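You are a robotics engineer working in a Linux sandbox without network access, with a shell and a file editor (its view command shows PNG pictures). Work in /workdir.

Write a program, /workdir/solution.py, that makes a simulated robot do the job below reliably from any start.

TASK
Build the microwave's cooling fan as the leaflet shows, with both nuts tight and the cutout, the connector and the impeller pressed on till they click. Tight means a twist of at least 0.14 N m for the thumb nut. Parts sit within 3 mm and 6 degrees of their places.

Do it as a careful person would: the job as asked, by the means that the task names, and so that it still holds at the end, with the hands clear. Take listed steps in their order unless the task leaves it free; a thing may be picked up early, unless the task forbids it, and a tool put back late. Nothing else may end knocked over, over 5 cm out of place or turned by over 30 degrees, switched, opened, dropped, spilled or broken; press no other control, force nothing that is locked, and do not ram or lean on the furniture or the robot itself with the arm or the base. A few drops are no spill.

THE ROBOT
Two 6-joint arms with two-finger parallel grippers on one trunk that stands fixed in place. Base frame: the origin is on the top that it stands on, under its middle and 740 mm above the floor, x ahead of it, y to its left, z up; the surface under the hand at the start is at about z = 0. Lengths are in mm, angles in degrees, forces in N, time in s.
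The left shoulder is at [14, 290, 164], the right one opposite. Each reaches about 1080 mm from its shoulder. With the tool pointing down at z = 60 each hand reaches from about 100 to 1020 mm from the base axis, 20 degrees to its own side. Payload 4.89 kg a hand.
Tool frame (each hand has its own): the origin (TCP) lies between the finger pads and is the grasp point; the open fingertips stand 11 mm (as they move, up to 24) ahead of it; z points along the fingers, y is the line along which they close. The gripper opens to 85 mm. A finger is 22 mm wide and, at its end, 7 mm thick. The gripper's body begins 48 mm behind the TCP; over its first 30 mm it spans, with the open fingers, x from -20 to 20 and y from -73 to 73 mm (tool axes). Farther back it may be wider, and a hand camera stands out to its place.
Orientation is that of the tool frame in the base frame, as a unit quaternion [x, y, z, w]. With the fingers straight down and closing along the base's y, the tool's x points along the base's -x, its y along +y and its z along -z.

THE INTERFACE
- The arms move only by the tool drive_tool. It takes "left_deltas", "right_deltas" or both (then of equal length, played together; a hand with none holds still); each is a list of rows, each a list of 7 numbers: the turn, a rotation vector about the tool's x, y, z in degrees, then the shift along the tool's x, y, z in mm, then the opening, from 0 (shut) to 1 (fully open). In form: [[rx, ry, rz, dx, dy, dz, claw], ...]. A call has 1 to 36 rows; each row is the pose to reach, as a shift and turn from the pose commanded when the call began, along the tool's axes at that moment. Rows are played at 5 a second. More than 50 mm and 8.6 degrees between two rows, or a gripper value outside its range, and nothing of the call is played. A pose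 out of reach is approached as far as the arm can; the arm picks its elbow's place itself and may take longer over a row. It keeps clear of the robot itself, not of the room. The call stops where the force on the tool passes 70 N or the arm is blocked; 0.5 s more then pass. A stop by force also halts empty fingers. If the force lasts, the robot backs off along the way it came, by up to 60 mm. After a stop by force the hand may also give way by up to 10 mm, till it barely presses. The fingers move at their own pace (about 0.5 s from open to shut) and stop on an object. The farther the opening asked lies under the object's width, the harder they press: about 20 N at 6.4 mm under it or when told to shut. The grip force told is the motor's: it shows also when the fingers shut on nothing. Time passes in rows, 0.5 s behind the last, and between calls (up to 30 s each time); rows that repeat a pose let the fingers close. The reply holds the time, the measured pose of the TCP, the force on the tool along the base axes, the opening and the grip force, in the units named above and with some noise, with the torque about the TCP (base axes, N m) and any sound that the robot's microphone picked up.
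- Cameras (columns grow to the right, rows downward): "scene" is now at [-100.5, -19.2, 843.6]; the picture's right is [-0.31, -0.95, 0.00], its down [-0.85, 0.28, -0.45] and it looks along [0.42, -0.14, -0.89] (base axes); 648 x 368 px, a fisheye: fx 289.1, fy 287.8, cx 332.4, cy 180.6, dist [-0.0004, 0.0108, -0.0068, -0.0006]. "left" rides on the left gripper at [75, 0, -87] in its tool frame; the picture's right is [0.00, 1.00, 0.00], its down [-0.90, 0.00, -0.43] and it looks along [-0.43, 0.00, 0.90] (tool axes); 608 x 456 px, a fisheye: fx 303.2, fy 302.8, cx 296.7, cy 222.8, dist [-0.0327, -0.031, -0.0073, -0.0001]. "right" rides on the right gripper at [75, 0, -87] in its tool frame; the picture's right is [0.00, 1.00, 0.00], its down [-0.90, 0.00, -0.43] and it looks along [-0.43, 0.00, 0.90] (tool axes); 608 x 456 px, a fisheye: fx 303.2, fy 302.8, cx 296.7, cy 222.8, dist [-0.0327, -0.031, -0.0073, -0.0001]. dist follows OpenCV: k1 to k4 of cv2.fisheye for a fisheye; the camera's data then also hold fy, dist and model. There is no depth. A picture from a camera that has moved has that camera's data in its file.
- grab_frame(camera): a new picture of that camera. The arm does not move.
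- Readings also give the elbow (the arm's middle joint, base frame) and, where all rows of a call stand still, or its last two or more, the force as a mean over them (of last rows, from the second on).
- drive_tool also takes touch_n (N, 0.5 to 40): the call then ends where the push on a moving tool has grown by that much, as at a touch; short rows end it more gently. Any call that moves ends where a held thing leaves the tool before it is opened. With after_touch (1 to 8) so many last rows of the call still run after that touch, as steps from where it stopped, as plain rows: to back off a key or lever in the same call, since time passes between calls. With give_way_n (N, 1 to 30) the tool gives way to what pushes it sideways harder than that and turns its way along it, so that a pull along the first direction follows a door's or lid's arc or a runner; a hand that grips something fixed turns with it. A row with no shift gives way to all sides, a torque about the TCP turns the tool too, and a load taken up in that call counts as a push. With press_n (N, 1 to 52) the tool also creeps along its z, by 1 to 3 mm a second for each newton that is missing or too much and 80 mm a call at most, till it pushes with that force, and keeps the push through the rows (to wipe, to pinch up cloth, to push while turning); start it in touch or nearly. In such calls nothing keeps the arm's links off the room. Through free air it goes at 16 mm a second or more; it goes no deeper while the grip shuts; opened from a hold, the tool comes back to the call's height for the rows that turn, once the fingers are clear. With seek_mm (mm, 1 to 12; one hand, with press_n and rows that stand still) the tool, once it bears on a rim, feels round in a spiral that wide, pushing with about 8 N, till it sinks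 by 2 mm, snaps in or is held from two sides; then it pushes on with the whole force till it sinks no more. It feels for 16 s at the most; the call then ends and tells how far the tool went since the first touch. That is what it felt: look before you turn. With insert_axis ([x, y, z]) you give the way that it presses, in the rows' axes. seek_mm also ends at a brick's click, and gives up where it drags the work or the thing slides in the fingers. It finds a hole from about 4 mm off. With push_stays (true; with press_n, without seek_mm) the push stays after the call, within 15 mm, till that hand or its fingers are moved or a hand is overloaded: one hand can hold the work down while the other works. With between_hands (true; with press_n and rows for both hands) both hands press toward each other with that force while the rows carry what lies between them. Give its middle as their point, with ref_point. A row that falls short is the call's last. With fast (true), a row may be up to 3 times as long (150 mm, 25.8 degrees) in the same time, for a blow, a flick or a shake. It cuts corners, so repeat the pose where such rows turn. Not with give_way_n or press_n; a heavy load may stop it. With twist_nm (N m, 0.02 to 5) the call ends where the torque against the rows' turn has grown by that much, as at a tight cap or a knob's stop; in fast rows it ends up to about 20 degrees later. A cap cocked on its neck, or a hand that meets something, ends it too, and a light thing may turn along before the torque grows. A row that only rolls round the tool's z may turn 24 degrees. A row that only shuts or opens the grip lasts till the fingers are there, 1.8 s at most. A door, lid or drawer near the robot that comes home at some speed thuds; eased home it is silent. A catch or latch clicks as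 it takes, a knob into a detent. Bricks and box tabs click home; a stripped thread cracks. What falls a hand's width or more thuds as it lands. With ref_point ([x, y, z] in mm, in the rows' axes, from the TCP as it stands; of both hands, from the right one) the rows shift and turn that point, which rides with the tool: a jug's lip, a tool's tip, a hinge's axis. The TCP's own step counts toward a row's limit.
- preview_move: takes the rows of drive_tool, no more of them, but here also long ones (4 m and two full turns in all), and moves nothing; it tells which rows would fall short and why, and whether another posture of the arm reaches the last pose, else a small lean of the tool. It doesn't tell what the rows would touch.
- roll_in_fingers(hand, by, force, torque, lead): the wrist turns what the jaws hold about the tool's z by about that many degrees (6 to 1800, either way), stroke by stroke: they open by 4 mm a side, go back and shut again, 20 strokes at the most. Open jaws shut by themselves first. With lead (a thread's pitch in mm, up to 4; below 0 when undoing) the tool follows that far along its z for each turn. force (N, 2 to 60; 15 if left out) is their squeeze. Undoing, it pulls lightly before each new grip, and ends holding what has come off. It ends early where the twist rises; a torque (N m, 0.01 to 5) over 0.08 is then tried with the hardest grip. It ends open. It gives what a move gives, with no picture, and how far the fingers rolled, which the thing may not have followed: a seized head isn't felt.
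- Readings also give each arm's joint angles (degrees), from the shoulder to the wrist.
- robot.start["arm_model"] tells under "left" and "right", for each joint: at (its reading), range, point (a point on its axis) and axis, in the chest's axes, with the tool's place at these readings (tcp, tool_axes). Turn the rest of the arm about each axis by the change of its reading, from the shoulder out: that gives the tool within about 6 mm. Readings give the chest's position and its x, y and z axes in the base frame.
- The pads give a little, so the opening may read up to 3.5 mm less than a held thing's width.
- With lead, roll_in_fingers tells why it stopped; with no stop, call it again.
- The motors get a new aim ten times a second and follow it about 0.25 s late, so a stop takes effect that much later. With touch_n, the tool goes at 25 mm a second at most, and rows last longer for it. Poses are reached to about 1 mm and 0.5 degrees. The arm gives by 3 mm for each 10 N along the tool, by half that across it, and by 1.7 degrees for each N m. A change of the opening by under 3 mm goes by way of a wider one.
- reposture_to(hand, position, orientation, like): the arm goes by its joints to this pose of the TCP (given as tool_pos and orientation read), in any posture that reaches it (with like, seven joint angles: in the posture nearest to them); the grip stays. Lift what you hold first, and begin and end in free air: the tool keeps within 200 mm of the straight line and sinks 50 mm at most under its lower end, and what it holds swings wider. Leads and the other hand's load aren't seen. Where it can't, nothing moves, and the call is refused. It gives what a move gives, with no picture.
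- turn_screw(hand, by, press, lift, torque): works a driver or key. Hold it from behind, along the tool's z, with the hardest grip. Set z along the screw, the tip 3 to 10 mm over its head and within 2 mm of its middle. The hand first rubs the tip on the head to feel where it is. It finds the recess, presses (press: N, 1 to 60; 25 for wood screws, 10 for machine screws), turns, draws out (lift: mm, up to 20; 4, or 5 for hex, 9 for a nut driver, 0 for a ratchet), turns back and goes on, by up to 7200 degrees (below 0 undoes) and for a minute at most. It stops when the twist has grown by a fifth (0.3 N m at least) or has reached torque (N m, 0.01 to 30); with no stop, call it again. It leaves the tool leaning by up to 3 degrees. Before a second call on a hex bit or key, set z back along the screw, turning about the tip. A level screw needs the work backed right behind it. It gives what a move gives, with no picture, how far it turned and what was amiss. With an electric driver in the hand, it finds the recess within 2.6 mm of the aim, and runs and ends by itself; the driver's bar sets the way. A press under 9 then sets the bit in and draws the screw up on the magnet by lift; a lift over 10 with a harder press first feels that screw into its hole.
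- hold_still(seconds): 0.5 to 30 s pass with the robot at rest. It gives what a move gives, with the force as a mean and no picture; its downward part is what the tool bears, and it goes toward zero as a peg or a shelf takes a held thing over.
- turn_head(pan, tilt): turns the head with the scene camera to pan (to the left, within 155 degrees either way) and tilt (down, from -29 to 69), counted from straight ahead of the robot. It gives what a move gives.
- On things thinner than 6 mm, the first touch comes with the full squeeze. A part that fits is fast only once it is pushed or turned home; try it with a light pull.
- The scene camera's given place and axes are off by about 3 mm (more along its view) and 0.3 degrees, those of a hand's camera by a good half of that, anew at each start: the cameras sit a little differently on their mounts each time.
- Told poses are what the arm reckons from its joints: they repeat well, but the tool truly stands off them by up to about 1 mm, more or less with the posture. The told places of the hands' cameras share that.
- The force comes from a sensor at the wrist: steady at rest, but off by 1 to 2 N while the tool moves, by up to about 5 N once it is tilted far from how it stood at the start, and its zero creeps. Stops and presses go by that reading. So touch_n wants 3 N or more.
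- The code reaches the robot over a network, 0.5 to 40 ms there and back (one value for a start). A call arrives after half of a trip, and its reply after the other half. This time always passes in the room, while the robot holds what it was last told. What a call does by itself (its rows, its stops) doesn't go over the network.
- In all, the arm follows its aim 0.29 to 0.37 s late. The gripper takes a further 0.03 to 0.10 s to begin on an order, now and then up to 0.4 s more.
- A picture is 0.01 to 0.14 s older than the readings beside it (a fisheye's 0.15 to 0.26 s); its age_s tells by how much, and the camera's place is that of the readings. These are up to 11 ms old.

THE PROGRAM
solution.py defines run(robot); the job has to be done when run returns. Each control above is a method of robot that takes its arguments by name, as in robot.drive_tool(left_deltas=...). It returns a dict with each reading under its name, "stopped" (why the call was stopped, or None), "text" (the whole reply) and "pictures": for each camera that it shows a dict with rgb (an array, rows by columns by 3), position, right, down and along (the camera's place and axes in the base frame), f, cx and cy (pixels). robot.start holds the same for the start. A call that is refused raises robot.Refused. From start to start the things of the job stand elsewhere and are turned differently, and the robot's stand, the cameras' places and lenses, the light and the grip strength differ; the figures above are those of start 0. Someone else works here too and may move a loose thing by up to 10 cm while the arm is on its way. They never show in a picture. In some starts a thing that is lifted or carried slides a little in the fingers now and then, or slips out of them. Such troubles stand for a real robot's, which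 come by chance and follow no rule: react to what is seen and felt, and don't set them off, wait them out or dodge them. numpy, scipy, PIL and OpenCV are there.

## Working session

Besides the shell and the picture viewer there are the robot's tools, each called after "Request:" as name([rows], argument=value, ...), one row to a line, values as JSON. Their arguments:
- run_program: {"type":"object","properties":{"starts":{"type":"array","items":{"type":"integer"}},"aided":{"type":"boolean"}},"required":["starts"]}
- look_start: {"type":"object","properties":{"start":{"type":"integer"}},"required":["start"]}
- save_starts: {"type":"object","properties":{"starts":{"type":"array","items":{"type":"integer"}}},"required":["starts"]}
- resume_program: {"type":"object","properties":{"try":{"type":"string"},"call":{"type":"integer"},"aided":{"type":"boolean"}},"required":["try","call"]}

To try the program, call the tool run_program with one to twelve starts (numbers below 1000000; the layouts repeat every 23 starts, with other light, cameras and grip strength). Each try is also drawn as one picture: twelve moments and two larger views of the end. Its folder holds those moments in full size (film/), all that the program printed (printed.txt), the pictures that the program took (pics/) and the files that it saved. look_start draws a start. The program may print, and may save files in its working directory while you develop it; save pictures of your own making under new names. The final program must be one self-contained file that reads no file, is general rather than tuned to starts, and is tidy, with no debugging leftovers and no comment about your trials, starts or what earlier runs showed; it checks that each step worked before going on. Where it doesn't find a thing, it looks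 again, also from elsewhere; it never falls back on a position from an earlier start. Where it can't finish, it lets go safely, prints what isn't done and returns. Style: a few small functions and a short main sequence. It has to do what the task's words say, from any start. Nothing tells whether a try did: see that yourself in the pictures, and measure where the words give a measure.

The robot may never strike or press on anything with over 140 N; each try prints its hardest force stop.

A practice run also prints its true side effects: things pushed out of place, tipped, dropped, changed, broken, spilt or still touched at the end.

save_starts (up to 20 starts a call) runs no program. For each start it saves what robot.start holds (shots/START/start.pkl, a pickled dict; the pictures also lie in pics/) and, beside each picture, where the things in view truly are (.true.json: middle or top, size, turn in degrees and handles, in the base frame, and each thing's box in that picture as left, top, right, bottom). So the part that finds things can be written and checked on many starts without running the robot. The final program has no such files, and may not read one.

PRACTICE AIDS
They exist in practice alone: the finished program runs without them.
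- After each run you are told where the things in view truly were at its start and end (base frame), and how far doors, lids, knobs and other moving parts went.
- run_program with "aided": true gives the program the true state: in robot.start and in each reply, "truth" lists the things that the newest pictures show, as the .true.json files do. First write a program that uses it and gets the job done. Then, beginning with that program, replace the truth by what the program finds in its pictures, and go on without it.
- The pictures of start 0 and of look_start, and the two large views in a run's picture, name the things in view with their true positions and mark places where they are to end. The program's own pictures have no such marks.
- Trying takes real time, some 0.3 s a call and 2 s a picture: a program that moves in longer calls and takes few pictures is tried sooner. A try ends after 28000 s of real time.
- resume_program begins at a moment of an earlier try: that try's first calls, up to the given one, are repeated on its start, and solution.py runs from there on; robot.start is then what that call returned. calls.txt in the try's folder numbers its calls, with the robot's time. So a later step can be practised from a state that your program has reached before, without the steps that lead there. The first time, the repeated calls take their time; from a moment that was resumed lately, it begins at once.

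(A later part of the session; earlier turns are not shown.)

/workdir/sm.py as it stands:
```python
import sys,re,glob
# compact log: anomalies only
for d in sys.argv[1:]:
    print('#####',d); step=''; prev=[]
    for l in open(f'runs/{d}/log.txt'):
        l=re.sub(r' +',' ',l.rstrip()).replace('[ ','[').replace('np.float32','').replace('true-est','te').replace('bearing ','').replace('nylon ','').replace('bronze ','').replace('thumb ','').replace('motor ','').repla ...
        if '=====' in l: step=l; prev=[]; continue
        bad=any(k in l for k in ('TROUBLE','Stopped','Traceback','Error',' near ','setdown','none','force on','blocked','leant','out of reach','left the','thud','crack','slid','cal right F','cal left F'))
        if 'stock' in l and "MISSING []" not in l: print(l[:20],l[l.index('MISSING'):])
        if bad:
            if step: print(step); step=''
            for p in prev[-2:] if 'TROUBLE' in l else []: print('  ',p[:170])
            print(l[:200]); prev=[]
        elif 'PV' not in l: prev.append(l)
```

Request:
run_program(starts=[0,1,2,3,4,5,6,8,9,10], aided=true)

```text
start 0: the program ran to its end; ended at 496 s after 297 calls; force stops 0; side effects: none; picture: runs/024_start0/film.png
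truly, at the start (base frame, mm): stator middle [335.0, 60.0, 26.0], turned -101.0 degrees; rotor middle [374.0, 297.0, 38.0], turned 46.0 degrees; bearing bridge middle [135.0, -17.0, 4.0], turned 115.0 degrees; bronze bush middle [250.0, 320.0, 6.0], turned -70.0 degrees; bearing bridge middle [170.0, 198.0, 4.0], turned 7.0 degrees; bronze bush middle [188.0, 252.0, 6.0], turned -122.0 degrees; nylon spacer middle [423.0, -122.0, 6.0], turned 108.0 degrees; nylon spacer middle [454.0, -164.0, 6.0], turned -110.0 degrees; nylon spacer middle [287.0, 343.0, 6.0], turned 120.0 degrees; nylon spacer middle [401.0, -3.0, 6.0], turned 42.0 degrees; fan shroud middle [281.0, -512.0, 52.0], turned 162.0 degrees; thumb nut middle [193.0, -261.0, 8.0], turned 102.0 degrees; thumb nut middle [303.0, -208.0, 8.0], turned -16.0 degrees; thermal cutout middle [408.0, -317.0, 9.0], turned -118.0 degrees; motor connector middle [408.0, -42.0, 9.0], turned -140.0 degrees; impeller middle [301.0, -343.0, 30.0], turned -107.0 degrees
truly, at the end (base frame, mm): stator middle [327.0, 60.0, 25.0], turned -101.0 degrees; rotor middle [374.0, 297.0, 38.0], turned 46.0 degrees; bearing bridge middle [295.0, -70.0, 24.0], turned 90.0 degrees; bronze bush middle [295.0, -70.0, 29.0], turned -72.0 degrees; bearing bridge middle [170.0, 198.0, 4.0], turned 7.0 degrees; nylon spacer middle [295.0, -40.0, 34.0], turned 98.0 degrees; nylon spacer middle [295.0, -99.0, 34.0], turned -131.0 degrees; nylon spacer middle [401.0, -3.0, 6.0], turned 42.0 degrees; fan shroud middle [281.0, -512.0, 52.0], turned 162.0 degrees; thermal cutout middle [408.0, -317.0, 9.0], turned -118.0 degrees; motor connector middle [409.0, -42.0, 9.0], turned -139.0 degrees; impeller middle [301.0, -343.0, 30.0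], turned -107.0 degrees
Stopped: the fingers did not get hold of a stator. Not done: the stator, the rotor, the upper left spacer, the upper right spacer, the upper bridge, the upper bush, the left thumb nut, the right thumb nut, the connector, the cutout, the impeller, the shroud.

start 1: the program ran to its end; ended at 889 s after 540 calls; force stops 0; side effects: none; picture: runs/024_start1/film.png
truly, at the start (base frame, mm): stator middle [186.0, 142.0, 17.0], turned 83.0 degrees; rotor middle [152.0, 27.0, 38.0], turned -127.0 degrees; bearing bridge middle [235.0, 229.0, 4.0], turned 178.0 degrees; bronze bush middle [409.0, -21.0, 6.0], turned -177.0 degrees; bearing bridge middle [119.0, 298.0, 4.0], turned 23.0 degrees; bronze bush middle [209.0, 288.0, 6.0], turned 43.0 degrees; nylon spacer middle [260.0, 319.0, 6.0], turned -24.0 degrees; nylon spacer middle [391.0, 315.0, 6.0], turned -77.0 degrees; nylon spacer middle [471.0, 174.0, 6.0], turned -50.0 degrees; nylon spacer middle [154.0, -214.0, 6.0], turned -89.0 degrees; fan shroud middle [254.0, -596.0, 52.0], turned 173.0 degrees; thumb nut middle [156.0, -262.0, 8.0], turned 12.0 degrees; thumb nut middle [441.0, -84.0, 8.0], turned -36.0 degrees; thermal cutout middle [271.0, -284.0, 9.0], turned 46.0 degrees; motor connector middle [329.0, -354.0, 9.0], turned 144.0 degrees; impeller middle [227.0, -438.0, 30.0], turned -82.0 degrees
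truly, at the end (base frame, mm): stator middle [312.0, -121.0, 50.0], turned -90.0 degrees; rotor middle [295.0, -120.0, 60.0], turned -127.0 degrees; bearing bridge middle [295.0, -120.0, 72.0], turned 90.0 degrees; bronze bush middle [295.0, -120.0, 77.0], turned 138.0 degrees; fan shroud middle [288.0, -120.0, 72.0], turned -90.0 degrees; thumb nut middle [295.0, -150.0, 83.0], turned -86.0 degrees; thermal cutout middle [336.0, -109.0, 73.0], turned -90.0 degrees; motor connector middle [336.0, -132.0, 73.0], turned -91.0 degrees; impeller middle [295.0, -122.0, 106.0], turned -72.0 degrees

start 2: the program ran to its end; ended at 556 s after 405 calls; force stops 0; side effects: none; picture: runs/024_start2/film.png
truly, at the start (base frame, mm): stator middle [295.0, 414.0, 17.0], turned -34.0 degrees; rotor middle [356.0, 330.0, 38.0], turned 106.0 degrees; bearing bridge middle [115.0, 38.0, 4.0], turned 69.0 degrees; bronze bush middle [497.0, 459.0, 6.0], turned -67.0 degrees; bearing bridge middle [88.0, 302.0, 4.0], turned 165.0 degrees; bronze bush middle [269.0, 257.0, 6.0], turned -141.0 degrees; nylon spacer middle [465.0, 138.0, 6.0], turned 112.0 degrees; nylon spacer middle [156.0, -42.0, 6.0], turned 55.0 degrees; nylon spacer middle [235.0, 293.0, 6.0], turned 148.0 degrees; nylon spacer middle [297.0, 309.0, 6.0], turned -131.0 degrees; fan shroud middle [245.0, -224.0, 51.0], turned -114.0 degrees; thumb nut middle [254.0, -103.0, 8.0], turned -89.0 degrees; thumb nut middle [114.0, 145.0, 8.0], turned -114.0 degrees; thermal cutout middle [410.0, -174.0, 9.0], turned 120.0 degrees; motor connector middle [373.0, -124.0, 9.0], turned 106.0 degrees; impeller middle [423.0, 70.0, 20.0], turned 31.0 degrees
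truly, at the end (base frame, mm): stator middle [313.0, 80.0, 50.0], turned -91.0 degrees; rotor middle [295.0, 80.0, 60.0], turned 106.0 degrees; bearing bridge middle [88.0, 302.0, 4.0], turned 165.0 degrees; bronze bush middle [269.0, 257.0, 6.0], turned -141.0 degrees; fan shroud middle [245.0, -224.0, 51.0], turned -114.0 degrees; thumb nut middle [114.0, 145.0, 8.0], turned -114.0 degrees; thermal cutout middle [410.0, -174.0, 9.0], turned 120.0 degrees; motor connector middle [373.0, -124.0, 9.0], turned 106.0 degrees; impeller middle [423.0, 70.0, 20.0], turned 31.0 degrees
Stopped: a bearing bridge cannot be reached. Not done: the upper bridge, the upper bush, the left thumb nut, the right thumb nut, the connector, the cutout, the impeller, the shroud.

start 3: the program ran to its end; ended at 749 s after 541 calls; force stops 0; side effects: fan nut0 is still touched; picture: runs/024_start3/film.png
truly, at the start (base frame, mm): stator middle [306.0, 209.0, 19.0], turned 137.0 degrees; rotor middle [419.0, 119.0, 48.0], turned 169.0 degrees; bearing bridge middle [113.0, 284.0, 4.0], turned 85.0 degrees; bearing bridge middle [182.0, 244.0, 4.0], turned 127.0 degrees; bronze bush middle [534.0, 268.0, 6.0], turned -70.0 degrees; nylon spacer middle [146.0, 5.0, 6.0], turned -89.0 degrees; nylon spacer middle [406.0, -20.0, 6.0], turned 9.0 degrees; nylon spacer middle [207.0, 63.0, 6.0], turned -19.0 degrees; nylon spacer middle [406.0, 237.0, 6.0], turned -143.0 degrees; fan shroud middle [190.0, -587.0, 52.0], turned 83.0 degrees; thumb nut middle [273.0, -269.0, 8.0], turned 63.0 degrees; thermal cutout middle [139.0, -302.0, 9.0], turned -1.0 degrees; motor connector middle [415.0, -162.0, 9.0], turned -102.0 degrees; impeller middle [441.0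, -449.0, 20.0], turned 10.0 degrees; motor rest middle [392.0, 102.0, 13.0], turned -88.0 degrees; leaflet middle [609.0, -116.0, 133.0], turned -90.0 degrees
truly, at the end (base frame, mm): stator middle [312.0, -121.0, 50.0], turned -90.0 degrees; rotor middle [294.0, -120.0, 60.0], turned 169.0 degrees; bearing bridge middle [295.0, -120.0, 72.0], turned 90.0 degrees; bronze bush middle [294.0, -120.0, 77.0], turned -69.0 degrees; nylon spacer middle [295.0, -90.0, 62.0], turned 9.0 degrees; nylon spacer middle [295.0, -150.0, 62.0], turned -125.0 degrees; fan shroud middle [190.0, -587.0, 52.0], turned 83.0 degrees; thumb nut middle [76.0, -312.0, 13.0], turned 37.0 degrees; thumb nut middle [295.0, -90.0, 83.0], turned 8.0 degrees; thermal cutout middle [401.0, -300.0, 9.0], turned -119.0 degrees; impeller middle [441.0, -449.0, 20.0], turned 10.0 degrees; peg stand middle [325.0, -395.0, 11.0], turned -90.0 degrees; motor lead middle [416.0, -216.0, 7.0]
Stopped: there is no free spot for a thumb nut. Not done: the right thumb nut, the connector, the cutout, the impeller, the shroud.

start 4: the program ran to its end; ended at 973 s after 607 calls; force stops 0; side effects: none; picture: runs/024_start4/film.png
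truly, at the start (base frame, mm): stator middle [269.0, 111.0, 17.0], turned -20.0 degrees; rotor middle [172.0, 172.0, 38.0], turned -67.0 degrees; bearing bridge middle [271.0, 182.0, 4.0], turned 9.0 degrees; bearing bridge middle [165.0, 351.0, 4.0], turned -177.0 degrees; nylon spacer middle [175.0, -23.0, 6.0], turned 133.0 degrees; nylon spacer middle [334.0, 252.0, 6.0], turned -171.0 degrees; fan shroud middle [445.0, -591.0, 52.0], turned 147.0 degrees; thumb nut middle [59.0, -171.0, 8.0], turned -122.0 degrees; thumb nut middle [197.0, -286.0, 8.0], turned 148.0 degrees; thermal cutout middle [243.0, -254.0, 9.0], turned 30.0 degrees; motor connector middle [373.0, -323.0, 9.0], turned 45.0 degrees; impeller middle [409.0, -72.0, 21.0], turned 133.0 degrees; leaflet middle [635.0, -228.0, 133.0], turned -96.0 degrees; motor rest middle [388.0, 115.0, 13.0], turned -90.0 degrees; motor lead middle [393.0, -255.0, 5.0]
truly, at the end (base frame, mm): stator middle [312.0, -120.0, 50.0], turned -91.0 degrees; bearing bridge middle [295.0, -120.0, 72.0], turned -90.0 degrees; fan shroud middle [298.0, -115.0, 72.0], turned 150.0 degrees; thumb nut middle [295.0, -90.0, 83.0], turned 75.0 degrees; thermal cutout middle [336.0, -109.0, 73.0], turned -90.0 degrees; impeller middle [293.0, -119.0, 106.0], turned 144.0 degrees

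start 5: the program ran to its end; ended at 977 s after 575 calls; force stops 0; side effects: none; picture: runs/024_start5/film.png
truly, at the start (base frame, mm): stator middle [177.0, -76.0, 24.0], turned 151.0 degrees; rotor middle [246.0, 313.0, 38.0], turned 144.0 degrees; bearing bridge middle [256.0, 63.0, 4.0], turned -138.0 degrees; bronze bush middle [465.0, 238.0, 6.0], turned -155.0 degrees; bronze bush middle [187.0, 38.0, 6.0], turned 176.0 degrees; nylon spacer middle [146.0, 221.0, 6.0], turned -20.0 degrees; nylon spacer middle [225.0, 207.0, 6.0], turned 20.0 degrees; nylon spacer middle [84.0, -76.0, 6.0], turned 38.0 degrees; nylon spacer middle [118.0, 163.0, 6.0], turned 132.0 degrees; fan shroud middle [416.0, -567.0, 52.0], turned 94.0 degrees; thumb nut middle [100.0, -190.0, 8.0], turned -59.0 degrees; thumb nut middle [267.0, -408.0, 8.0], turned 167.0 degrees; thermal cutout middle [130.0, -313.0, 9.0], turned 159.0 degrees; motor connector middle [373.0, -323.0, 9.0], turned 56.0 degrees; impeller middle [423.0, -398.0, 20.0], turned 145.0 degrees; leaflet middle [630.0, -121.0, 133.0], turned -85.0 degrees
truly, at the end (base frame, mm): stator middle [312.0, -120.0, 50.0], turned -89.0 degrees; rotor middle [295.0, -120.0, 60.0], turned -112.0 degrees; bronze bush middle [295.0, -120.0, 77.0], turned -154.0 degrees; bearing bridge middle [295.0, -120.0, 72.0], turned -90.0 degrees; nylon spacer middle [295.0, -90.0, 62.0], turned 131.0 degrees; fan shroud middle [299.0, -115.0, 72.0], turned 150.0 degrees; thumb nut middle [295.0, -150.0, 83.0], turned -154.0 degrees; thumb nut middle [295.0, -90.0, 83.0], turned 129.0 degrees; thermal cutout middle [336.0, -108.0, 73.0], turned 90.0 degrees; impeller middle [294.0, -119.0,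 106.0], turned 144.0 degrees

start 6: the program ran to its end; ended at 853 s after 485 calls; force stops 0; side effects: none; picture: runs/024_start6/film.png
truly, at the start (base frame, mm): stator middle [466.0, 298.0, 24.0], turned -174.0 degrees; rotor middle [166.0, 269.0, 38.0], turned 163.0 degrees; bearing bridge middle [467.0, 154.0, 4.0], turned -139.0 degrees; bronze bush middle [269.0, 410.0, 6.0], turned -134.0 degrees; bearing bridge middle [190.0, 195.0, 4.0], turned 45.0 degrees; bronze bush middle [401.0, 155.0, 6.0], turned 128.0 degrees; nylon spacer middle [238.0, 267.0, 6.0], turned 27.0 degrees; nylon spacer middle [356.0, 454.0, 6.0], turned 91.0 degrees; nylon spacer middle [307.0, 424.0, 6.0], turned 108.0 degrees; nylon spacer middle [324.0, 522.0, 6.0], turned 17.0 degrees; fan shroud middle [421.0, -326.0, 52.0], turned 169.0 degrees; thumb nut middle [130.0, 93.0, 8.0], turned 52.0 degrees; thumb nut middle [217.0, -69.0, 8.0], turned -131.0 degrees; thermal cutout middle [322.0, -68.0, 9.0], turned 95.0 degrees; motor connector middle [373.0, -123.0, 9.0], turned 27.0 degrees; impeller middle [96.0, -215.0, 20.0], turned -53.0 degrees
truly, at the end (base frame, mm): stator middle [312.0, 80.0, 50.0], turned -91.0 degrees; rotor middle [295.0, 80.0, 60.0], turned 160.0 degrees; bearing bridge middle [296.0, 80.0, 24.0], turned -90.0 degrees; bronze bush middle [295.0, 80.0, 77.0], turned -120.0 degrees; bearing bridge middle [295.0, 80.0, 72.0], turned 90.0 degrees; nylon spacer middle [295.0, 110.0, 62.0], turned 138.0 degrees; fan shroud middle [298.0, 86.0, 72.0], turned 150.0 degrees; thumb nut middle [295.0, 110.0, 83.0], turned 5.0 degrees; thumb nut middle [295.0, 50.0, 83.0], turned 180.0 degrees; thermal cutout middle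 [336.0, 91.0, 73.0], turned 89.0 degrees; motor connector middle [336.0, 68.0, 73.0], turned -90.0 degrees; impeller middle [296.0, 78.0, 106.0], turned -72.0 degrees

start 8: the program ran to its end; ended at 726 s after 580 calls; force stops 0; side effects: none; picture: runs/024_start8/film.png
truly, at the start (base frame, mm): stator middle [169.0, 151.0, 17.0], turned -4.0 degrees; rotor middle [333.0, 260.0, 48.0], turned -120.0 degrees; bearing bridge middle [166.0, 64.0, 4.0], turned -2.0 degrees; bronze bush middle [266.0, 368.0, 6.0], turned 21.0 degrees; bearing bridge middle [104.0, 198.0, 4.0], turned 103.0 degrees; bronze bush middle [161.0, 19.0, 6.0], turned 117.0 degrees; nylon spacer middle [177.0, -59.0, 6.0], turned -142.0 degrees; nylon spacer middle [244.0, 213.0, 6.0], turned -12.0 degrees; nylon spacer middle [274.0, 199.0, 6.0], turned 174.0 degrees; nylon spacer middle [504.0, 80.0, 6.0], turned 156.0 degrees; fan shroud middle [230.0, -515.0, 52.0], turned 43.0 degrees; thermal cutout middle [410.0, -405.0, 9.0], turned -27.0 degrees; motor connector middle [351.0, -248.0, 9.0], turned -131.0 degrees; impeller middle [421.0, -26.0, 20.0], turned 95.0 degrees; leaflet middle [640.0, -51.0, 133.0], turned -89.0 degrees; motor lead middle [409.0, -221.0, 5.0]
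truly, at the end (base frame, mm): stator middle [312.0, -70.0, 50.0], turned -90.0 degrees; rotor middle [294.0, -70.0, 60.0], turned -122.0 degrees; bronze bush middle [294.0, -70.0, 77.0], turned 90.0 degrees; bearing bridge middle [295.0, -70.0, 72.0], turned 90.0 degrees; fan shroud middle [230.0, -515.0, 52.0], turned 43.0 degrees; thumb nut middle [85.0, -319.0, 8.0], turned 95.0 degrees; thumb nut middle [295.0, -40.0, 83.0], turned 10.0 degrees; thermal cutout middle [410.0, -405.0, 9.0], turned -27.0 degrees; motor connector middle [351.0, -248.0, 9.0], turned -131.0 degrees; impeller middle [421.0, -26.0, 20.0], turned 95.0 degrees
Stopped: a thumb nut cannot be reached. Not done: the right thumb nut, the connector, the cutout, the impeller, the shroud.

start 9: the program ran to its end; ended at 949 s after 553 calls; force stops 0; side effects: none; picture: runs/024_start9/film.png
truly, at the start (base frame, mm): stator middle [130.0, 195.0, 17.0], turned 173.0 degrees; rotor middle [235.0, 114.0, 38.0], turned 124.0 degrees; bearing bridge middle [195.0, -234.0, 4.0], turned -5.0 degrees; bronze bush middle [418.0, -124.0, 6.0], turned -7.0 degrees; bearing bridge middle [161.0, -26.0, 4.0], turned -32.0 degrees; bronze bush middle [329.0, 339.0, 6.0], turned -68.0 degrees; nylon spacer middle [359.0, 273.0, 6.0], turned 46.0 degrees; nylon spacer middle [384.0, -8.0, 6.0], turned 63.0 degrees; fan shroud middle [302.0, -550.0, 52.0], turned -46.0 degrees; motor connector middle [411.0, -301.0, 9.0], turned -42.0 degrees; impeller middle [241.0, -310.0, 20.0], turned 96.0 degrees; leaflet middle [573.0, -234.0, 133.0], turned -89.0 degrees; motor lead middle [433.0, -227.0, 5.0]; motor rest middle [388.0, 115.0, 13.0], turned -90.0 degrees
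truly, at the end (base frame, mm): stator middle [313.0, -120.0, 50.0], turned -90.0 degrees; rotor middle [295.0, -121.0, 60.0], turned 124.0 degrees; bearing bridge middle [295.0, -120.0, 72.0], turned 90.0 degrees; bronze bush middle [294.0, -120.0, 77.0], turned -61.0 degrees; nylon spacer middle [295.0, -150.0, 62.0], turned -142.0 degrees; nylon spacer middle [295.0, -90.0, 62.0], turned -164.0 degrees; fan shroud middle [298.0, -126.0, 72.0], turned 30.0 degrees; thumb nut middle [295.0, -150.0, 83.0], turned -69.0 degrees; thumb nut middle [295.0, -90.0, 83.0], turned -36.0 degrees; thermal cutout middle [336.0, -109.0, 73.0], turned 90.0 degrees; motor connector middle [336.0, -132.0, 73.0], turned -91.0 degrees; impeller middle [293.0, -119.0, 106.0], turned 144.0 degrees

start 10: the program ran to its end; ended at 529 s after 277 calls; force stops 0; side effects: none; picture: runs/024_start10/film.png
truly, at the start (base frame, mm): stator middle [347.0, 118.0, 28.0], turned 136.0 degrees; rotor middle [233.0, 354.0, 15.0], turned 58.0 degrees; bearing bridge middle [146.0, 15.0, 4.0], turned -69.0 degrees; bronze bush middle [244.0, 100.0, 6.0], turned -71.0 degrees; bearing bridge middle [476.0, 81.0, 4.0], turned -169.0 degrees; bronze bush middle [212.0, 147.0, 6.0], turned 137.0 degrees; nylon spacer middle [402.0, 13.0, 6.0], turned -61.0 degrees; nylon spacer middle [148.0, 87.0, 6.0], turned 130.0 degrees; nylon spacer middle [499.0, 169.0, 6.0], turned 148.0 degrees; nylon spacer middle [440.0, 379.0, 6.0], turned 79.0 degrees; fan shroud middle [280.0, -482.0, 52.0], turned 54.0 degrees; thumb nut middle [155.0, -225.0, 8.0], turned -114.0 degrees; thumb nut middle [250.0, -186.0, 8.0], turned 72.0 degrees; thermal cutout middle [437.0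, -63.0, 9.0], turned -18.0 degrees; motor connector middle [446.0, -11.0, 9.0], turned -78.0 degrees; impeller middle [441.0, -260.0, 20.0], turned -110.0 degrees
truly, at the end (base frame, mm): stator middle [312.0, -20.0, 50.0], turned -90.0 degrees; bearing bridge middle [295.0, -20.0, 24.0], turned -90.0 degrees; bronze bush middle [244.0, 100.0, 6.0], turned -71.0 degrees; bearing bridge middle [476.0, 81.0, 4.0], turned -169.0 degrees; bronze bush middle [295.0, -20.0, 29.0], turned 138.0 degrees; fan shroud middle [280.0, -482.0, 52.0], turned 54.0 degrees; thumb nut middle [155.0, -225.0, 8.0], turned -114.0 degrees; thumb nut middle [250.0, -186.0, 8.0], turned 72.0 degrees; thermal cutout middle [437.0, -63.0, 9.0], turned -18.0 degrees; motor connector middle [446.0, -11.0, 9.0], turned -78.0 degrees; impeller middle [441.0, -260.0, 20.0], turned -110.0 degrees
Stopped: a rotor cannot be reached. Not done: the rotor, the upper left spacer, the upper right spacer, the upper bridge, the upper bush, the left thumb nut, the right thumb nut, the connector, the cutout, the impeller, the shroud.
```

```bash
cd /workdir && python3 sm.py 024_start1 024_start4 024_start5 024_start6 024_start9 | cut -c1-190
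```

```text
##### 024_start1
 242 385 ===== the upper bridge
 242 385 plan 0s none
 262 410 setdown bridge [460. 360. 0.] y-60 t0.0
 365 606 ===== the right nut
 365 606 plan 0s none
 382 628 setdown nut [400. -300. 0.] y-0 t0.0
 478 804 ===== the impeller
 478 804 plan 0s none
 495 825 setdown impeller [440. -360. 0.] y-114 t0.0
##### 024_start4
 58 100 ===== the lower bridge
 75 153 setdown impeller [440. 360. 0.] y-42 t0.0
 75 153 plan 0s none
 92 174 setdown bridge [300. 340. 0.] y-120 t0.0
 264 419 ===== the upper right spacer
    265 419 plan 0s spacer 18.3 left w 12 25 [137.6 228.5 29.4] y-60 t15.0 | [296.8 -152.4 85.4] y-60 t15.0
    272 428 seen [136.2 231.1 -0. ] y0 t0.0 d [0. 0. 0.] sh 0.94 0.09 te [-67.2 21.9 0. ] tilt 0
 272 428 TROUBLE a spacer is not where it was
 282 442 near [136. 231. 6.] [('spacer', '[69.1 252.5 0. ] y-0 t0.0', np.float64(1.5), 'te [-0.1 0.5 -0. ] tilt 0')] TRUTH [('spacer', [69.0, 253.0, 6.0], 0)]
 304 469 ===== the upper bridge
 304 469 plan 0s none
 323 493 setdown bridge [300. 340. 0.] y-60 t0.0
 370 554 ===== the left nut
 376 560 plan 0s none
 393 583 setdown nut [440. -280. 0.] y-0 t0.0
 441 703 ===== the right nut
 446 703 plan 0s none
 467 726 setdown nut [440. -260. 0.] y-0 t0.0
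##### 024_start5
 148 260 ===== the stator
    157 279 seen [186.7 -60. 15.9] y-119 t8.2 d [0.1 0.2 0.8] sh 0.73 0.73 te [-0.1 -1.1 -0.5] tilt 9 dyaw 0
    160 286 shut 76.2 [175.4 -75.5 31.1] y61 t8.3
 164 293 TROUBLE a stator has slid in the fingers
 169 303 setdown stator [485.9 -275. -1.3] y150 t10.0
 266 451 ===== the upper bridge
 266 451 plan 0s none
 284 477 setdown bridge [360. 320. 0.] y-120 t0.0
 328 535 ===== the left nut
 328 535 plan 0s none
 346 564 setdown nut [440. -260. 0.] y-0 t0.0
 394 683 ===== the right nut
 394 683 plan 0s none
 411 706 setdown nut [440. -260. 0.] y-0 t0.0
 486 857 ===== the cutout
 486 857 plan 0s none
 507 882 setdown cutout [440. -260. 0.] y-60 t0.0
##### 024_start6
##### 024_start9
 148 252 ===== the stator
 148 252 plan 0s none
 165 278 setdown stator [430.1 340. -1.3] y-0 t10.0
 353 623 ===== the right nut
 353 623 plan 0s none
 370 646 setdown nut [360. -360. 0.] y-15 t0.0
 444 808 ===== the cutout
    480 852 press 7 [-0.7 -0.9 -3.2] [0.1, -0.4, 0.8] snap
    481 853 > heard: pop
 481 853 TROUBLE the cutout does not go on
 486 860 setdown cutout [220. 40. 0.] y-30 t0.0
```

```bash
cd /workdir && python3 sm.py 024_start0 | cut -c1-170 | head -70
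```

```text
##### 024_start0
 81 165 ===== the lower bush
 81 165 plan 0s none
 99 193 setdown bush [260. 160. 0.] y-30 t0.0
 174 298 ===== the stator
 174 298 plan 0s none
    183 315 seen [318.5 65.5 16.3] y-11 t17.9 d [-0.3 0.2 0.2] sh 0.72 0.65 te [0.1 0.7 0.5] tilt 18 dyaw -0
    186 322 shut 78.7 [333.4 54.8 38.1] y-101 t2.8
 188 325 TROUBLE the fingers did not get hold of a stator
 188 325 plan 0s none
    195 334 seen [317.8 65.3 16.1] y-11 t17.7 d [-0.7 -0.1 -0.2] sh 0.78 0.79 te [-0.1 -0.3 -0.5] tilt 18 dyaw -0
    198 340 shut 78.7 [332.1 55.6 38.7] y80 t3.0
 200 343 TROUBLE the fingers did not get hold of a stator
 200 343 plan 0s none
    207 352 seen [316.9 64.2 16.1] y-10 t17.9 d [-0.9 -1.1 -0. ] sh 0.79 0.72 te [-0.2 0.7 -0.4] tilt 18 dyaw 0
    210 359 shut 78.7 [331.7 53.8 37.6] y-100 t33.3
 212 361 TROUBLE the fingers did not get hold of a stator
 212 361 plan 0s none
    219 371 seen [316.4 65.8 15.2] y-10 t17.4 d [-0.5 1.6 -0.9] sh 0.75 0.77 te [0.2 -0.9 0.5] tilt 18 dyaw 0
    222 377 shut 78.7 [331.8 60.6 40.9] y80 t27.7
 224 380 TROUBLE the fingers did not get hold of a stator
 224 380 plan 0s none
    231 389 seen [315.8 65.2 16.6] y-10 t17.6 d [-0.6 -0.6 1.3] sh 0.74 0.65 te [-0.2 -0.2 -0.8] tilt 18 dyaw -1
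    234 396 shut 79.0 [330.3 55.1 38.4] y-100 t2.5
 236 398 TROUBLE the fingers did not get hold of a stator
 236 398 plan 0s none
    243 408 seen [314.8 65.1 16. ] y-11 t17.3 d [-1. -0.1 -0.6] sh 0.78 0.79 te [-0.1 -0.1 -0.3] tilt 18 dyaw -0
    246 414 shut 79.0 [329.3 55.6 38.3] y79 t2.3
 248 416 TROUBLE the fingers did not get hold of a stator
 248 416 plan 0s none
    255 426 seen [313.8 64.7 16.5] y-11 t18.1 d [-1. -0.4 0.6] sh 0.79 0.72 te [-0. 0.4 -0.9] tilt 18 dyaw -0
    258 432 shut 79.0 [328.2 54.8 39.4] y-101 t33.2
 260 434 TROUBLE the fingers did not get hold of a stator
 260 434 plan 0s none
    267 444 seen [313.2 66.1 15.4] y-11 t17.4 d [-0.6 1.4 -1.1] sh 0.76 0.79 te [0.5 -0. 0.3] tilt 18 dyaw -0
    270 451 shut 78.7 [328.4 61.2 40.7] y79 t27.5
 272 454 TROUBLE the fingers did not get hold of a stator
 272 454 plan 0s none
    279 463 seen [312.3 65.7 16.3] y-11 t17.7 d [-1. -0.4 0.9] sh 0.75 0.64 te [0.4 0.5 -0.4] tilt 18 dyaw 0
    282 470 shut 79.0 [327.6 56. 38.7] y-101 t2.6
 284 472 TROUBLE the fingers did not get hold of a stator
 284 472 plan 0s none
 296 491 Stopped: the fingers did not get hold of a stator. Not done: the stator, the rotor, the upper left spacer, the upper right spacer, the upper bridge, the upper bu
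```

```bash
cd /workdir && ls runs/024_start0/fits | head -30; cat runs/024_start0/pv.txt | head -20; python3 sm.py 024_start2 024_start10 | cut -c1-190 | head -60
```

```text
001_seen.png
002_held.png
003_put.png
004_seen.png
005_seen.png
006_held.png
007_put.png
008_seen.png
009_held.png
010_put.png
011_seen.png
012_held.png
013_put.png
014_seen.png
015_seen.png
016_seen.png
017_seen.png
018_seen.png
019_seen.png
020_seen.png
021_seen.png
022_seen.png
023_seen.png
1 r bridge [135. -17.  26.] [ 60. 387. 268.  55.   0.  -0.  -0.] 
1 l bush [253. 318.  33.] [ -0. 247. 267. -30.  -0.  15.  -0.] 
1 l bush [260. 160.  31.] [-28. 300. 273. -47.  -0.  -0.  -0.] 
1 r spacer [ 423. -122.   27.] [ 23. 450. 269.  52.  -0.  -0.  -0.] 
1 r spacer [ 454. -164.   27.] [ 17. 450. 269.  58.   0.  -0.   0.] 
1 l stator [333.  55.  38.] [-38. 445. 280. -63.  -0.   3.  -0.] 
1 l stator [333.  56.  38.] [-37. 445. 280. 117.   0.  -3.  -0.] 
1 l stator [332.  55.  38.] [-49. 535. 242. -51.   0.  33.   0.] 
1 l stator [332.  59.  41.] [-21. 362. 256. 101.  -0.  27.  -0.] 
1 l stator [331.  56.  37.] [-37. 441. 279. -63.  -0.   2.  -0.] 
1 l stator [330.  56.  39.] [-38. 442. 280. 117.   0.  -3.  -0.] 
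1 l stator [329.  55.  38.] [-50. 533. 243. -51.   0.  32.   0.] 
1 l stator [329.  59.  41.] [-21. 360. 257. 100.  -0.  27.  -0.] 
1 l stator [328.  56.  38.] [-38. 439. 279. -63.  -0.   2.  -0.] 
1 l stator [327.  56.  38.] [-38. 441. 280. 117.   1.  -3.  -0.] 
##### 024_start2
 152 255 ===== the stator
 152 255 plan 0s none
 168 282 setdown stator [440. -329.9 -1.3] y90 t10.0
 261 417 ===== the upper bridge
 261 417 plan 0s none
 267 417 plan 0s none
 267 417 TROUBLE a bridge cannot be reached
 277 432 near [90. 302. 4.] [('bridge', '[89.1 302.4 0. ] y76 t0.0', np.float64(1.44), 'te [-1.1 -0.4 -0. ] tilt 0 dyaw -1')] TRUTH [('bridge', [88.0, 302.0, 4.0], 0)]
 277 432 plan 0s none
 283 432 plan 0s none
 283 432 TROUBLE a bridge cannot be reached
 292 447 near [89. 302. 4.] [('bridge', '[89.2 302.4 -0. ] y76 t0.0', np.float64(1.44), 'te [-1.2 -0.4 0. ] tilt 0 dyaw -1')] TRUTH [('bridge', [88.0, 302.0, 4.0], 0)]
 292 447 plan 0s none
 298 447 plan 0s none
 298 447 TROUBLE a bridge cannot be reached
 307 461 near [89. 302. 4.] [('bridge', '[89. 302.5 -0. ] y75 t0.0', np.float64(1.44), 'te [-1. -0.5 0. ] tilt 0 dyaw -0')] TRUTH [('bridge', [88.0, 302.0, 4.0], 0)]
 307 461 plan 0s none
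 313 461 plan 0s none
 313 461 TROUBLE a bridge cannot be reached
 322 476 near [89. 302. 4.] [('bridge', '[89.1 302.6 -0. ] y76 t0.0', np.float64(1.44), 'te [-1.1 -0.6 0. ] tilt 0 dyaw -1')] TRUTH [('bridge', [88.0, 302.0, 4.0], 0)]
 322 476 plan 0s none
 328 476 plan 0s none
 328 476 TROUBLE a bridge cannot be reached
 337 491 near [89. 303. 4.] [('bridge', '[88.9 302.6 -0. ] y-105 t0.0', np.float64(1.46), 'te [-0.9 -0.6 0. ] tilt 0 dyaw -0')] TRUTH [('bridge', [88.0, 302.0, 4.0], 0)]
 337 491 plan 0s none
 343 491 plan 0s none
 343 491 TROUBLE a bridge cannot be reached
 352 506 near [89. 303. 4.] [('bridge', '[88.9 302.5 -0. ] y76 t0.0', np.float64(1.45), 'te [-0.9 -0.5 0. ] tilt 0 dyaw -1')] TRUTH [('bridge', [88.0, 302.0, 4.0], 0)]
 352 506 plan 0s none
 358 506 plan 0s none
 358 506 TROUBLE a bridge cannot be reached
 367 521 near [89. 302. 4.] [('bridge', '[88.9 302.3 -0. ] y75 t0.0', np.float64(1.45), 'te [-0.9 -0.3 0. ] tilt 0 dyaw -0')] TRUTH [('bridge', [88.0, 302.0, 4.0], 0)]
 367 521 plan 0s none
 373 521 plan 0s none
 373 521 TROUBLE a bridge cannot be reached
 382 536 near [89. 302. 4.] [('bridge', '[89. 302.5 -0. ] y75 t0.0', np.float64(1.46), 'te [-1. -0.5 0. ] tilt 0 dyaw -0')] TRUTH [('bridge', [88.0, 302.0, 4.0], 0)]
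 382 536 plan 0s none
 388 536 plan 0s none
 388 536 TROUBLE a bridge cannot be reached
 397 550 near [89. 302. 4.] [('bridge', '[89.1 302.3 -0. ] y-104 t0.0', np.float64(1.45), 'te [-1.1 -0.3 0. ] tilt 0 dyaw -1')] TRUTH [('bridge', [88.0, 302.0, 4.0], 0)]
 397 550 plan 0s none
 403 550 plan 0s none
 403 550 Stopped: a bridge cannot be reached. Not done: the upper bridge, the upper bush, the left nut, the right nut, the connector, the cutout, the impeller, the shroud.
##### 024_start10
 128 237 ===== the lower right spacer
    129 237 plan 1s spacer 6.3 left w 12 25 [441.4 378.7 27.3] y-75 t0.0 | [294.8 -50.1 55.3] y-75 t0.0
    136 247 seen [441.4 378.7 0. ] y0 t0.0 d [0. 0. 0.] sh 0.98 0.01 te [32.6 -54.7 -0. ] tilt 0
 136 247 TROUBLE a spacer is not where it was
 146 263 near [441. 379. 6.] [('spacer', '[473.3 324. -0. ] y-0 t0.0', np.float64(1.6), 'te [0.7 -0. 0. ] tilt 0')] TRUTH [('spacer', [499.0, 169.0, 6.0], 0), ('spacer', [474.0, 324.0, 6.0],
 193 327 ===== the rotor
 193 327 plan 0s none
 193 327 plan 0s none
 193 327 TROUBLE a rotor cannot be reached
 204 347 near [601. -162. 10.] [('rotor', '[576.7 -177.9 14.4] y18 t95.3', np.float64(1.09), 'te [-379.7 520.5 4.1] tilt 90')] TRUTH []
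 204 347 plan 0s none
 204 347 plan 0s none
 204 347 TROUBLE a rotor cannot be reached
 213 369 near [613. -167. 11.] [('rotor', '[627.5 -159.7 6.7] y-160 t82.5', (1.07), 'te [-359. 526.3 3.4] tilt 90')] TRUTH []
 213 369 plan 0s none
```

```bash
cd /workdir && python3 sm.py 024_start3 024_start8 | cut -c1-190 | head -70; cat v1.py off.py e12.py
```

```text
##### 024_start3
 228 402 ===== the upper right spacer
    230 408 plan 0s spacer 10.2 left w 12 25 [406.1 236.1 27.3] y-90 t0.0 | [294.7 -150.5 83.3] y-90 t0.0
    236 417 seen [406.1 236.1 0. ] y0 t0.0 d [0. 0. 0.] sh 0.98 0.03 te [-6.1 94.9 -0. ] tilt 0
 236 417 TROUBLE a spacer is not where it was
 246 433 near [406. 236. 6.] [('spacer', '[399.9 329.8 -0. ] y0 t0.0', np.float64(1.62), 'te [0.1 1.2 0. ] tilt 0')] TRUTH [('spacer', [400.0, 331.0, 6.0], 0)]
 268 462 ===== the upper bridge
 268 462 plan 0s none
 285 487 setdown bridge [380. 340. 0.] y-90 t0.0
 380 687 ===== the right nut
 380 687 plan 0s none
 396 687 plan 0s none
 413 712 setdown cutout [400. -300. 0.] y-30 t0.0
 413 712 plan 0s none
 429 712 plan 0s none
 429 712 TROUBLE a nut cannot be reached
 439 728 near [77. -312. 8.] [('nut', '[76.4 -311.7 -0. ] y0 t0.0', np.float64(1.51), 'te [0.6 -0.3 0.5] tilt 0')] TRUTH [('nut', [77.0, -312.0, 8.0], 0)]
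 439 728 plan 0s none
 459 744 > right hand out of reach, approached as far as the arm can: row 2 (row 2: the arm would meet the robot's body; short by 9.0 mm and 0.0 degrees)
 468 744 TROUBLE there is no free spot for a nut
 477 744 TROUBLE there is no free spot for a nut
 486 744 TROUBLE there is no free spot for a nut
 495 744 TROUBLE there is no free spot for a nut
 504 744 TROUBLE there is no free spot for a nut
 513 744 TROUBLE there is no free spot for a nut
 522 744 TROUBLE there is no free spot for a nut
 531 744 Stopped: there is no free spot for a nut. Not done: the right nut, the connector, the cutout, the impeller, the shroud.
 541 749 > right hand out of reach, approached as far as the arm can: row 1 (row 1: the arm would meet the robot's body; short by 32.0 mm and 0.0 degrees)
##### 024_start8
 213 347 ===== the upper right spacer
    214 347 plan 0s spacer 9.1 left w 12 25 [504.2 78.8 27.3] y-30 t0.0 | [295.4 -100.8 83.3] y-90 t0.0
    221 358 seen [504.2 78.8 0. ] y-0 t0.0 d [0. 0. 0.] sh 0.94 0.02 te [-27.2 68.2 -0. ] tilt 0
 221 358 TROUBLE a spacer is not where it was
 231 371 near [504. 79. 6.] [('spacer', '[477.2 146. -0. ] y0 t0.0', np.float64(1.61), 'te [-0.2 1. 0. ] tilt 0')] TRUTH [('spacer', [295.0, -40.0, 34.0], 0), ('spacer', [295.0, -40.0, 62.0]
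 346 589 ===== the right nut
 346 589 plan 0s none
 361 589 plan 0s none
 361 589 TROUBLE a nut cannot be reached
 371 603 near [86. -320. 7.] [('nut', '[85.3 -320.3 -0. ] y-0 t0.0', np.float64(1.54), 'te [-0.2 1.3 0.5] tilt 0')] TRUTH [('nut', [85.0, -319.0, 8.0], 0)]
 371 603 plan 0s none
 386 603 plan 0s none
 386 603 TROUBLE a nut cannot be reached
 395 618 near [85. -320. 7.] [('nut', '[85.7 -320.5 -0. ] y0 t0.0', np.float64(1.51), 'te [-0.7 1.5 0.5] tilt 0')] TRUTH [('nut', [85.0, -319.0, 8.0], 0)]
 395 618 plan 0s none
 410 618 plan 0s none
 410 618 TROUBLE a nut cannot be reached
 419 632 near [86. -321. 7.] [('nut', '[85.6 -320.3 -0. ] y-0 t0.0', np.float64(1.5), 'te [-0.6 1.3 0.5] tilt 0')] TRUTH [('nut', [85.0, -319.0, 8.0], 0)]
 419 632 plan 0s none
 434 632 plan 0s none
 434 632 TROUBLE a nut cannot be reached
 443 647 near [86. -320. 7.] [('nut', '[85.5 -320.5 0. ] y0 t0.0', np.float64(1.52), 'te [-0.5 1.5 0.5] tilt 0')] TRUTH [('nut', [85.0, -319.0, 8.0], 0)]
 443 647 plan 0s none
 458 647 plan 0s none
 458 647 TROUBLE a nut cannot be reached
 467 662 near [86. -321. 8.] [('nut', '[85.2 -320.5 -0. ] y-0 t0.0', np.float64(1.5), 'te [-0.2 1.5 0.5] tilt 0')] TRUTH [('nut', [85.0, -319.0, 8.0], 0)]
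 467 662 plan 0s none
 482 662 plan 0s none
 482 662 TROUBLE a nut cannot be reached
 491 676 near [85. -321. 7.] [('nut', '[85.7 -320.4 -0. ] y0 t0.0', np.float64(1.52), 'te [-0.7 1.4 0.5] tilt 0')] TRUTH [('nut', [85.0, -319.0, 8.0], 0)]
 491 676 plan 0s none
 506 676 plan 0s none
 506 676 TROUBLE a nut cannot be reached
 515 691 near [86. -320. 7.] [('nut', '[85.3 -320.2 -0. ] y-0 t0.0', np.float64(1.51), 'te [-0.3 1.2 0.5] tilt 0')] TRUTH [('nut', [85.0, -319.0, 8.0], 0)]
 515 691 plan 0s none
 530 691 plan 0s none
 530 691 TROUBLE a nut cannot be reached
 539 706 near [85. -320. 7.] [('nut', '[85.1 -320.4 -0. ] y0 t0.0', np.float64(1.5), 'te [-0.1 1.4 0.5] tilt 0')] TRUTH [('nut', [85.0, -319.0, 8.0], 0)]
 539 706 plan 0s none
 554 706 plan 0s none
 554 706 TROUBLE a nut cannot be reached
exec(open('/workdir/off.py').read())
def V(src): return View(*src)
def ld(run,pat): return [pickle.load(open(f,'rb')) for f in sorted(glob.glob(f'/workdir/runs/{run}/kept/{pat}'))]
import pickle,glob,sys,time
exec(''.join(open(f).read() for f in sorted(glob.glob('/workdir/src/[a-y]_*.py'))))
exec(open('/workdir/dev.py').read())
import cv
def load(s):
    log,truth=pickle.load(open(f'/workdir/sv/{s}.pkl','rb'))
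    return [View(p,tool=t,opening=o) for _,p,t,o in log],truth
exec(open('/workdir/e9.py').read().split("if __name__")[0])
st=pickle.load(open('shots/0/start.pkl','rb'))
class R: start=st
for s in sys.argv[1:]:
    if os.path.exists(f'ds/b{s}.pkl'): x=pickle.load(open(f'ds/b{s}.pkl','rb'))
    else:
        b,tr=one(s); x=(b.base,b.leaflet,b.covered,b.fixed,b.clutter,[(p.kind.name,p.T) for p in b.loose]); pickle.dump(x,open(f'ds/b{s}.pkl','wb'))
    b=Bench(R); b.base,b.leaflet,b.covered,b.fixed,b.clutter=x[:5]; b.loose=[Part(BYNAME[n],T) for n,T in x[5]]; o=f'{s}:'
    Bench.use=lambda s,h:h; feasible=lambda p,r:True
    for step in STEPS:
        parts=[p for p in b.loose if p.kind is step.kind]
        if not parts: continue
        for p in b.loose:
            if step is STEPS[0] and gap_between(p,apply(b.base,STATOR.cloud))<16: o+=f' CLEAR {p.kind.name}'
        p=choose(b,parts,[b.base@pose(step.seat)],True); tag=''
        if not p:
            tag='ASIDE'; p=next(filter(None,(choose(b,[q],b.free_seats(q),False) for q in parts)),None)
        if not p: o+=f' NONE {step.name}{parts[0].middle.round()}'; b.loose.remove(parts[0])
        else:
            b.loose.remove(p.part); tl=lambda T:tilt_of(T@DOWN)
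            if tag or p.cost>22 or tl(p.seat@p.hold)>20: o+=f' |{tag} {step.kind.name.split()[-1]}({p.pick[0,3]:.0f},{p.pick[1,3]:.0f}) c{p.cost:.0f} t{tl(p.pick):.0f}/{tl(p.seat@p.hold):.0f}'
        b.built.append(Part(step.kind,b.base@pose(step.seat)))
    print(o,flush=True)
```

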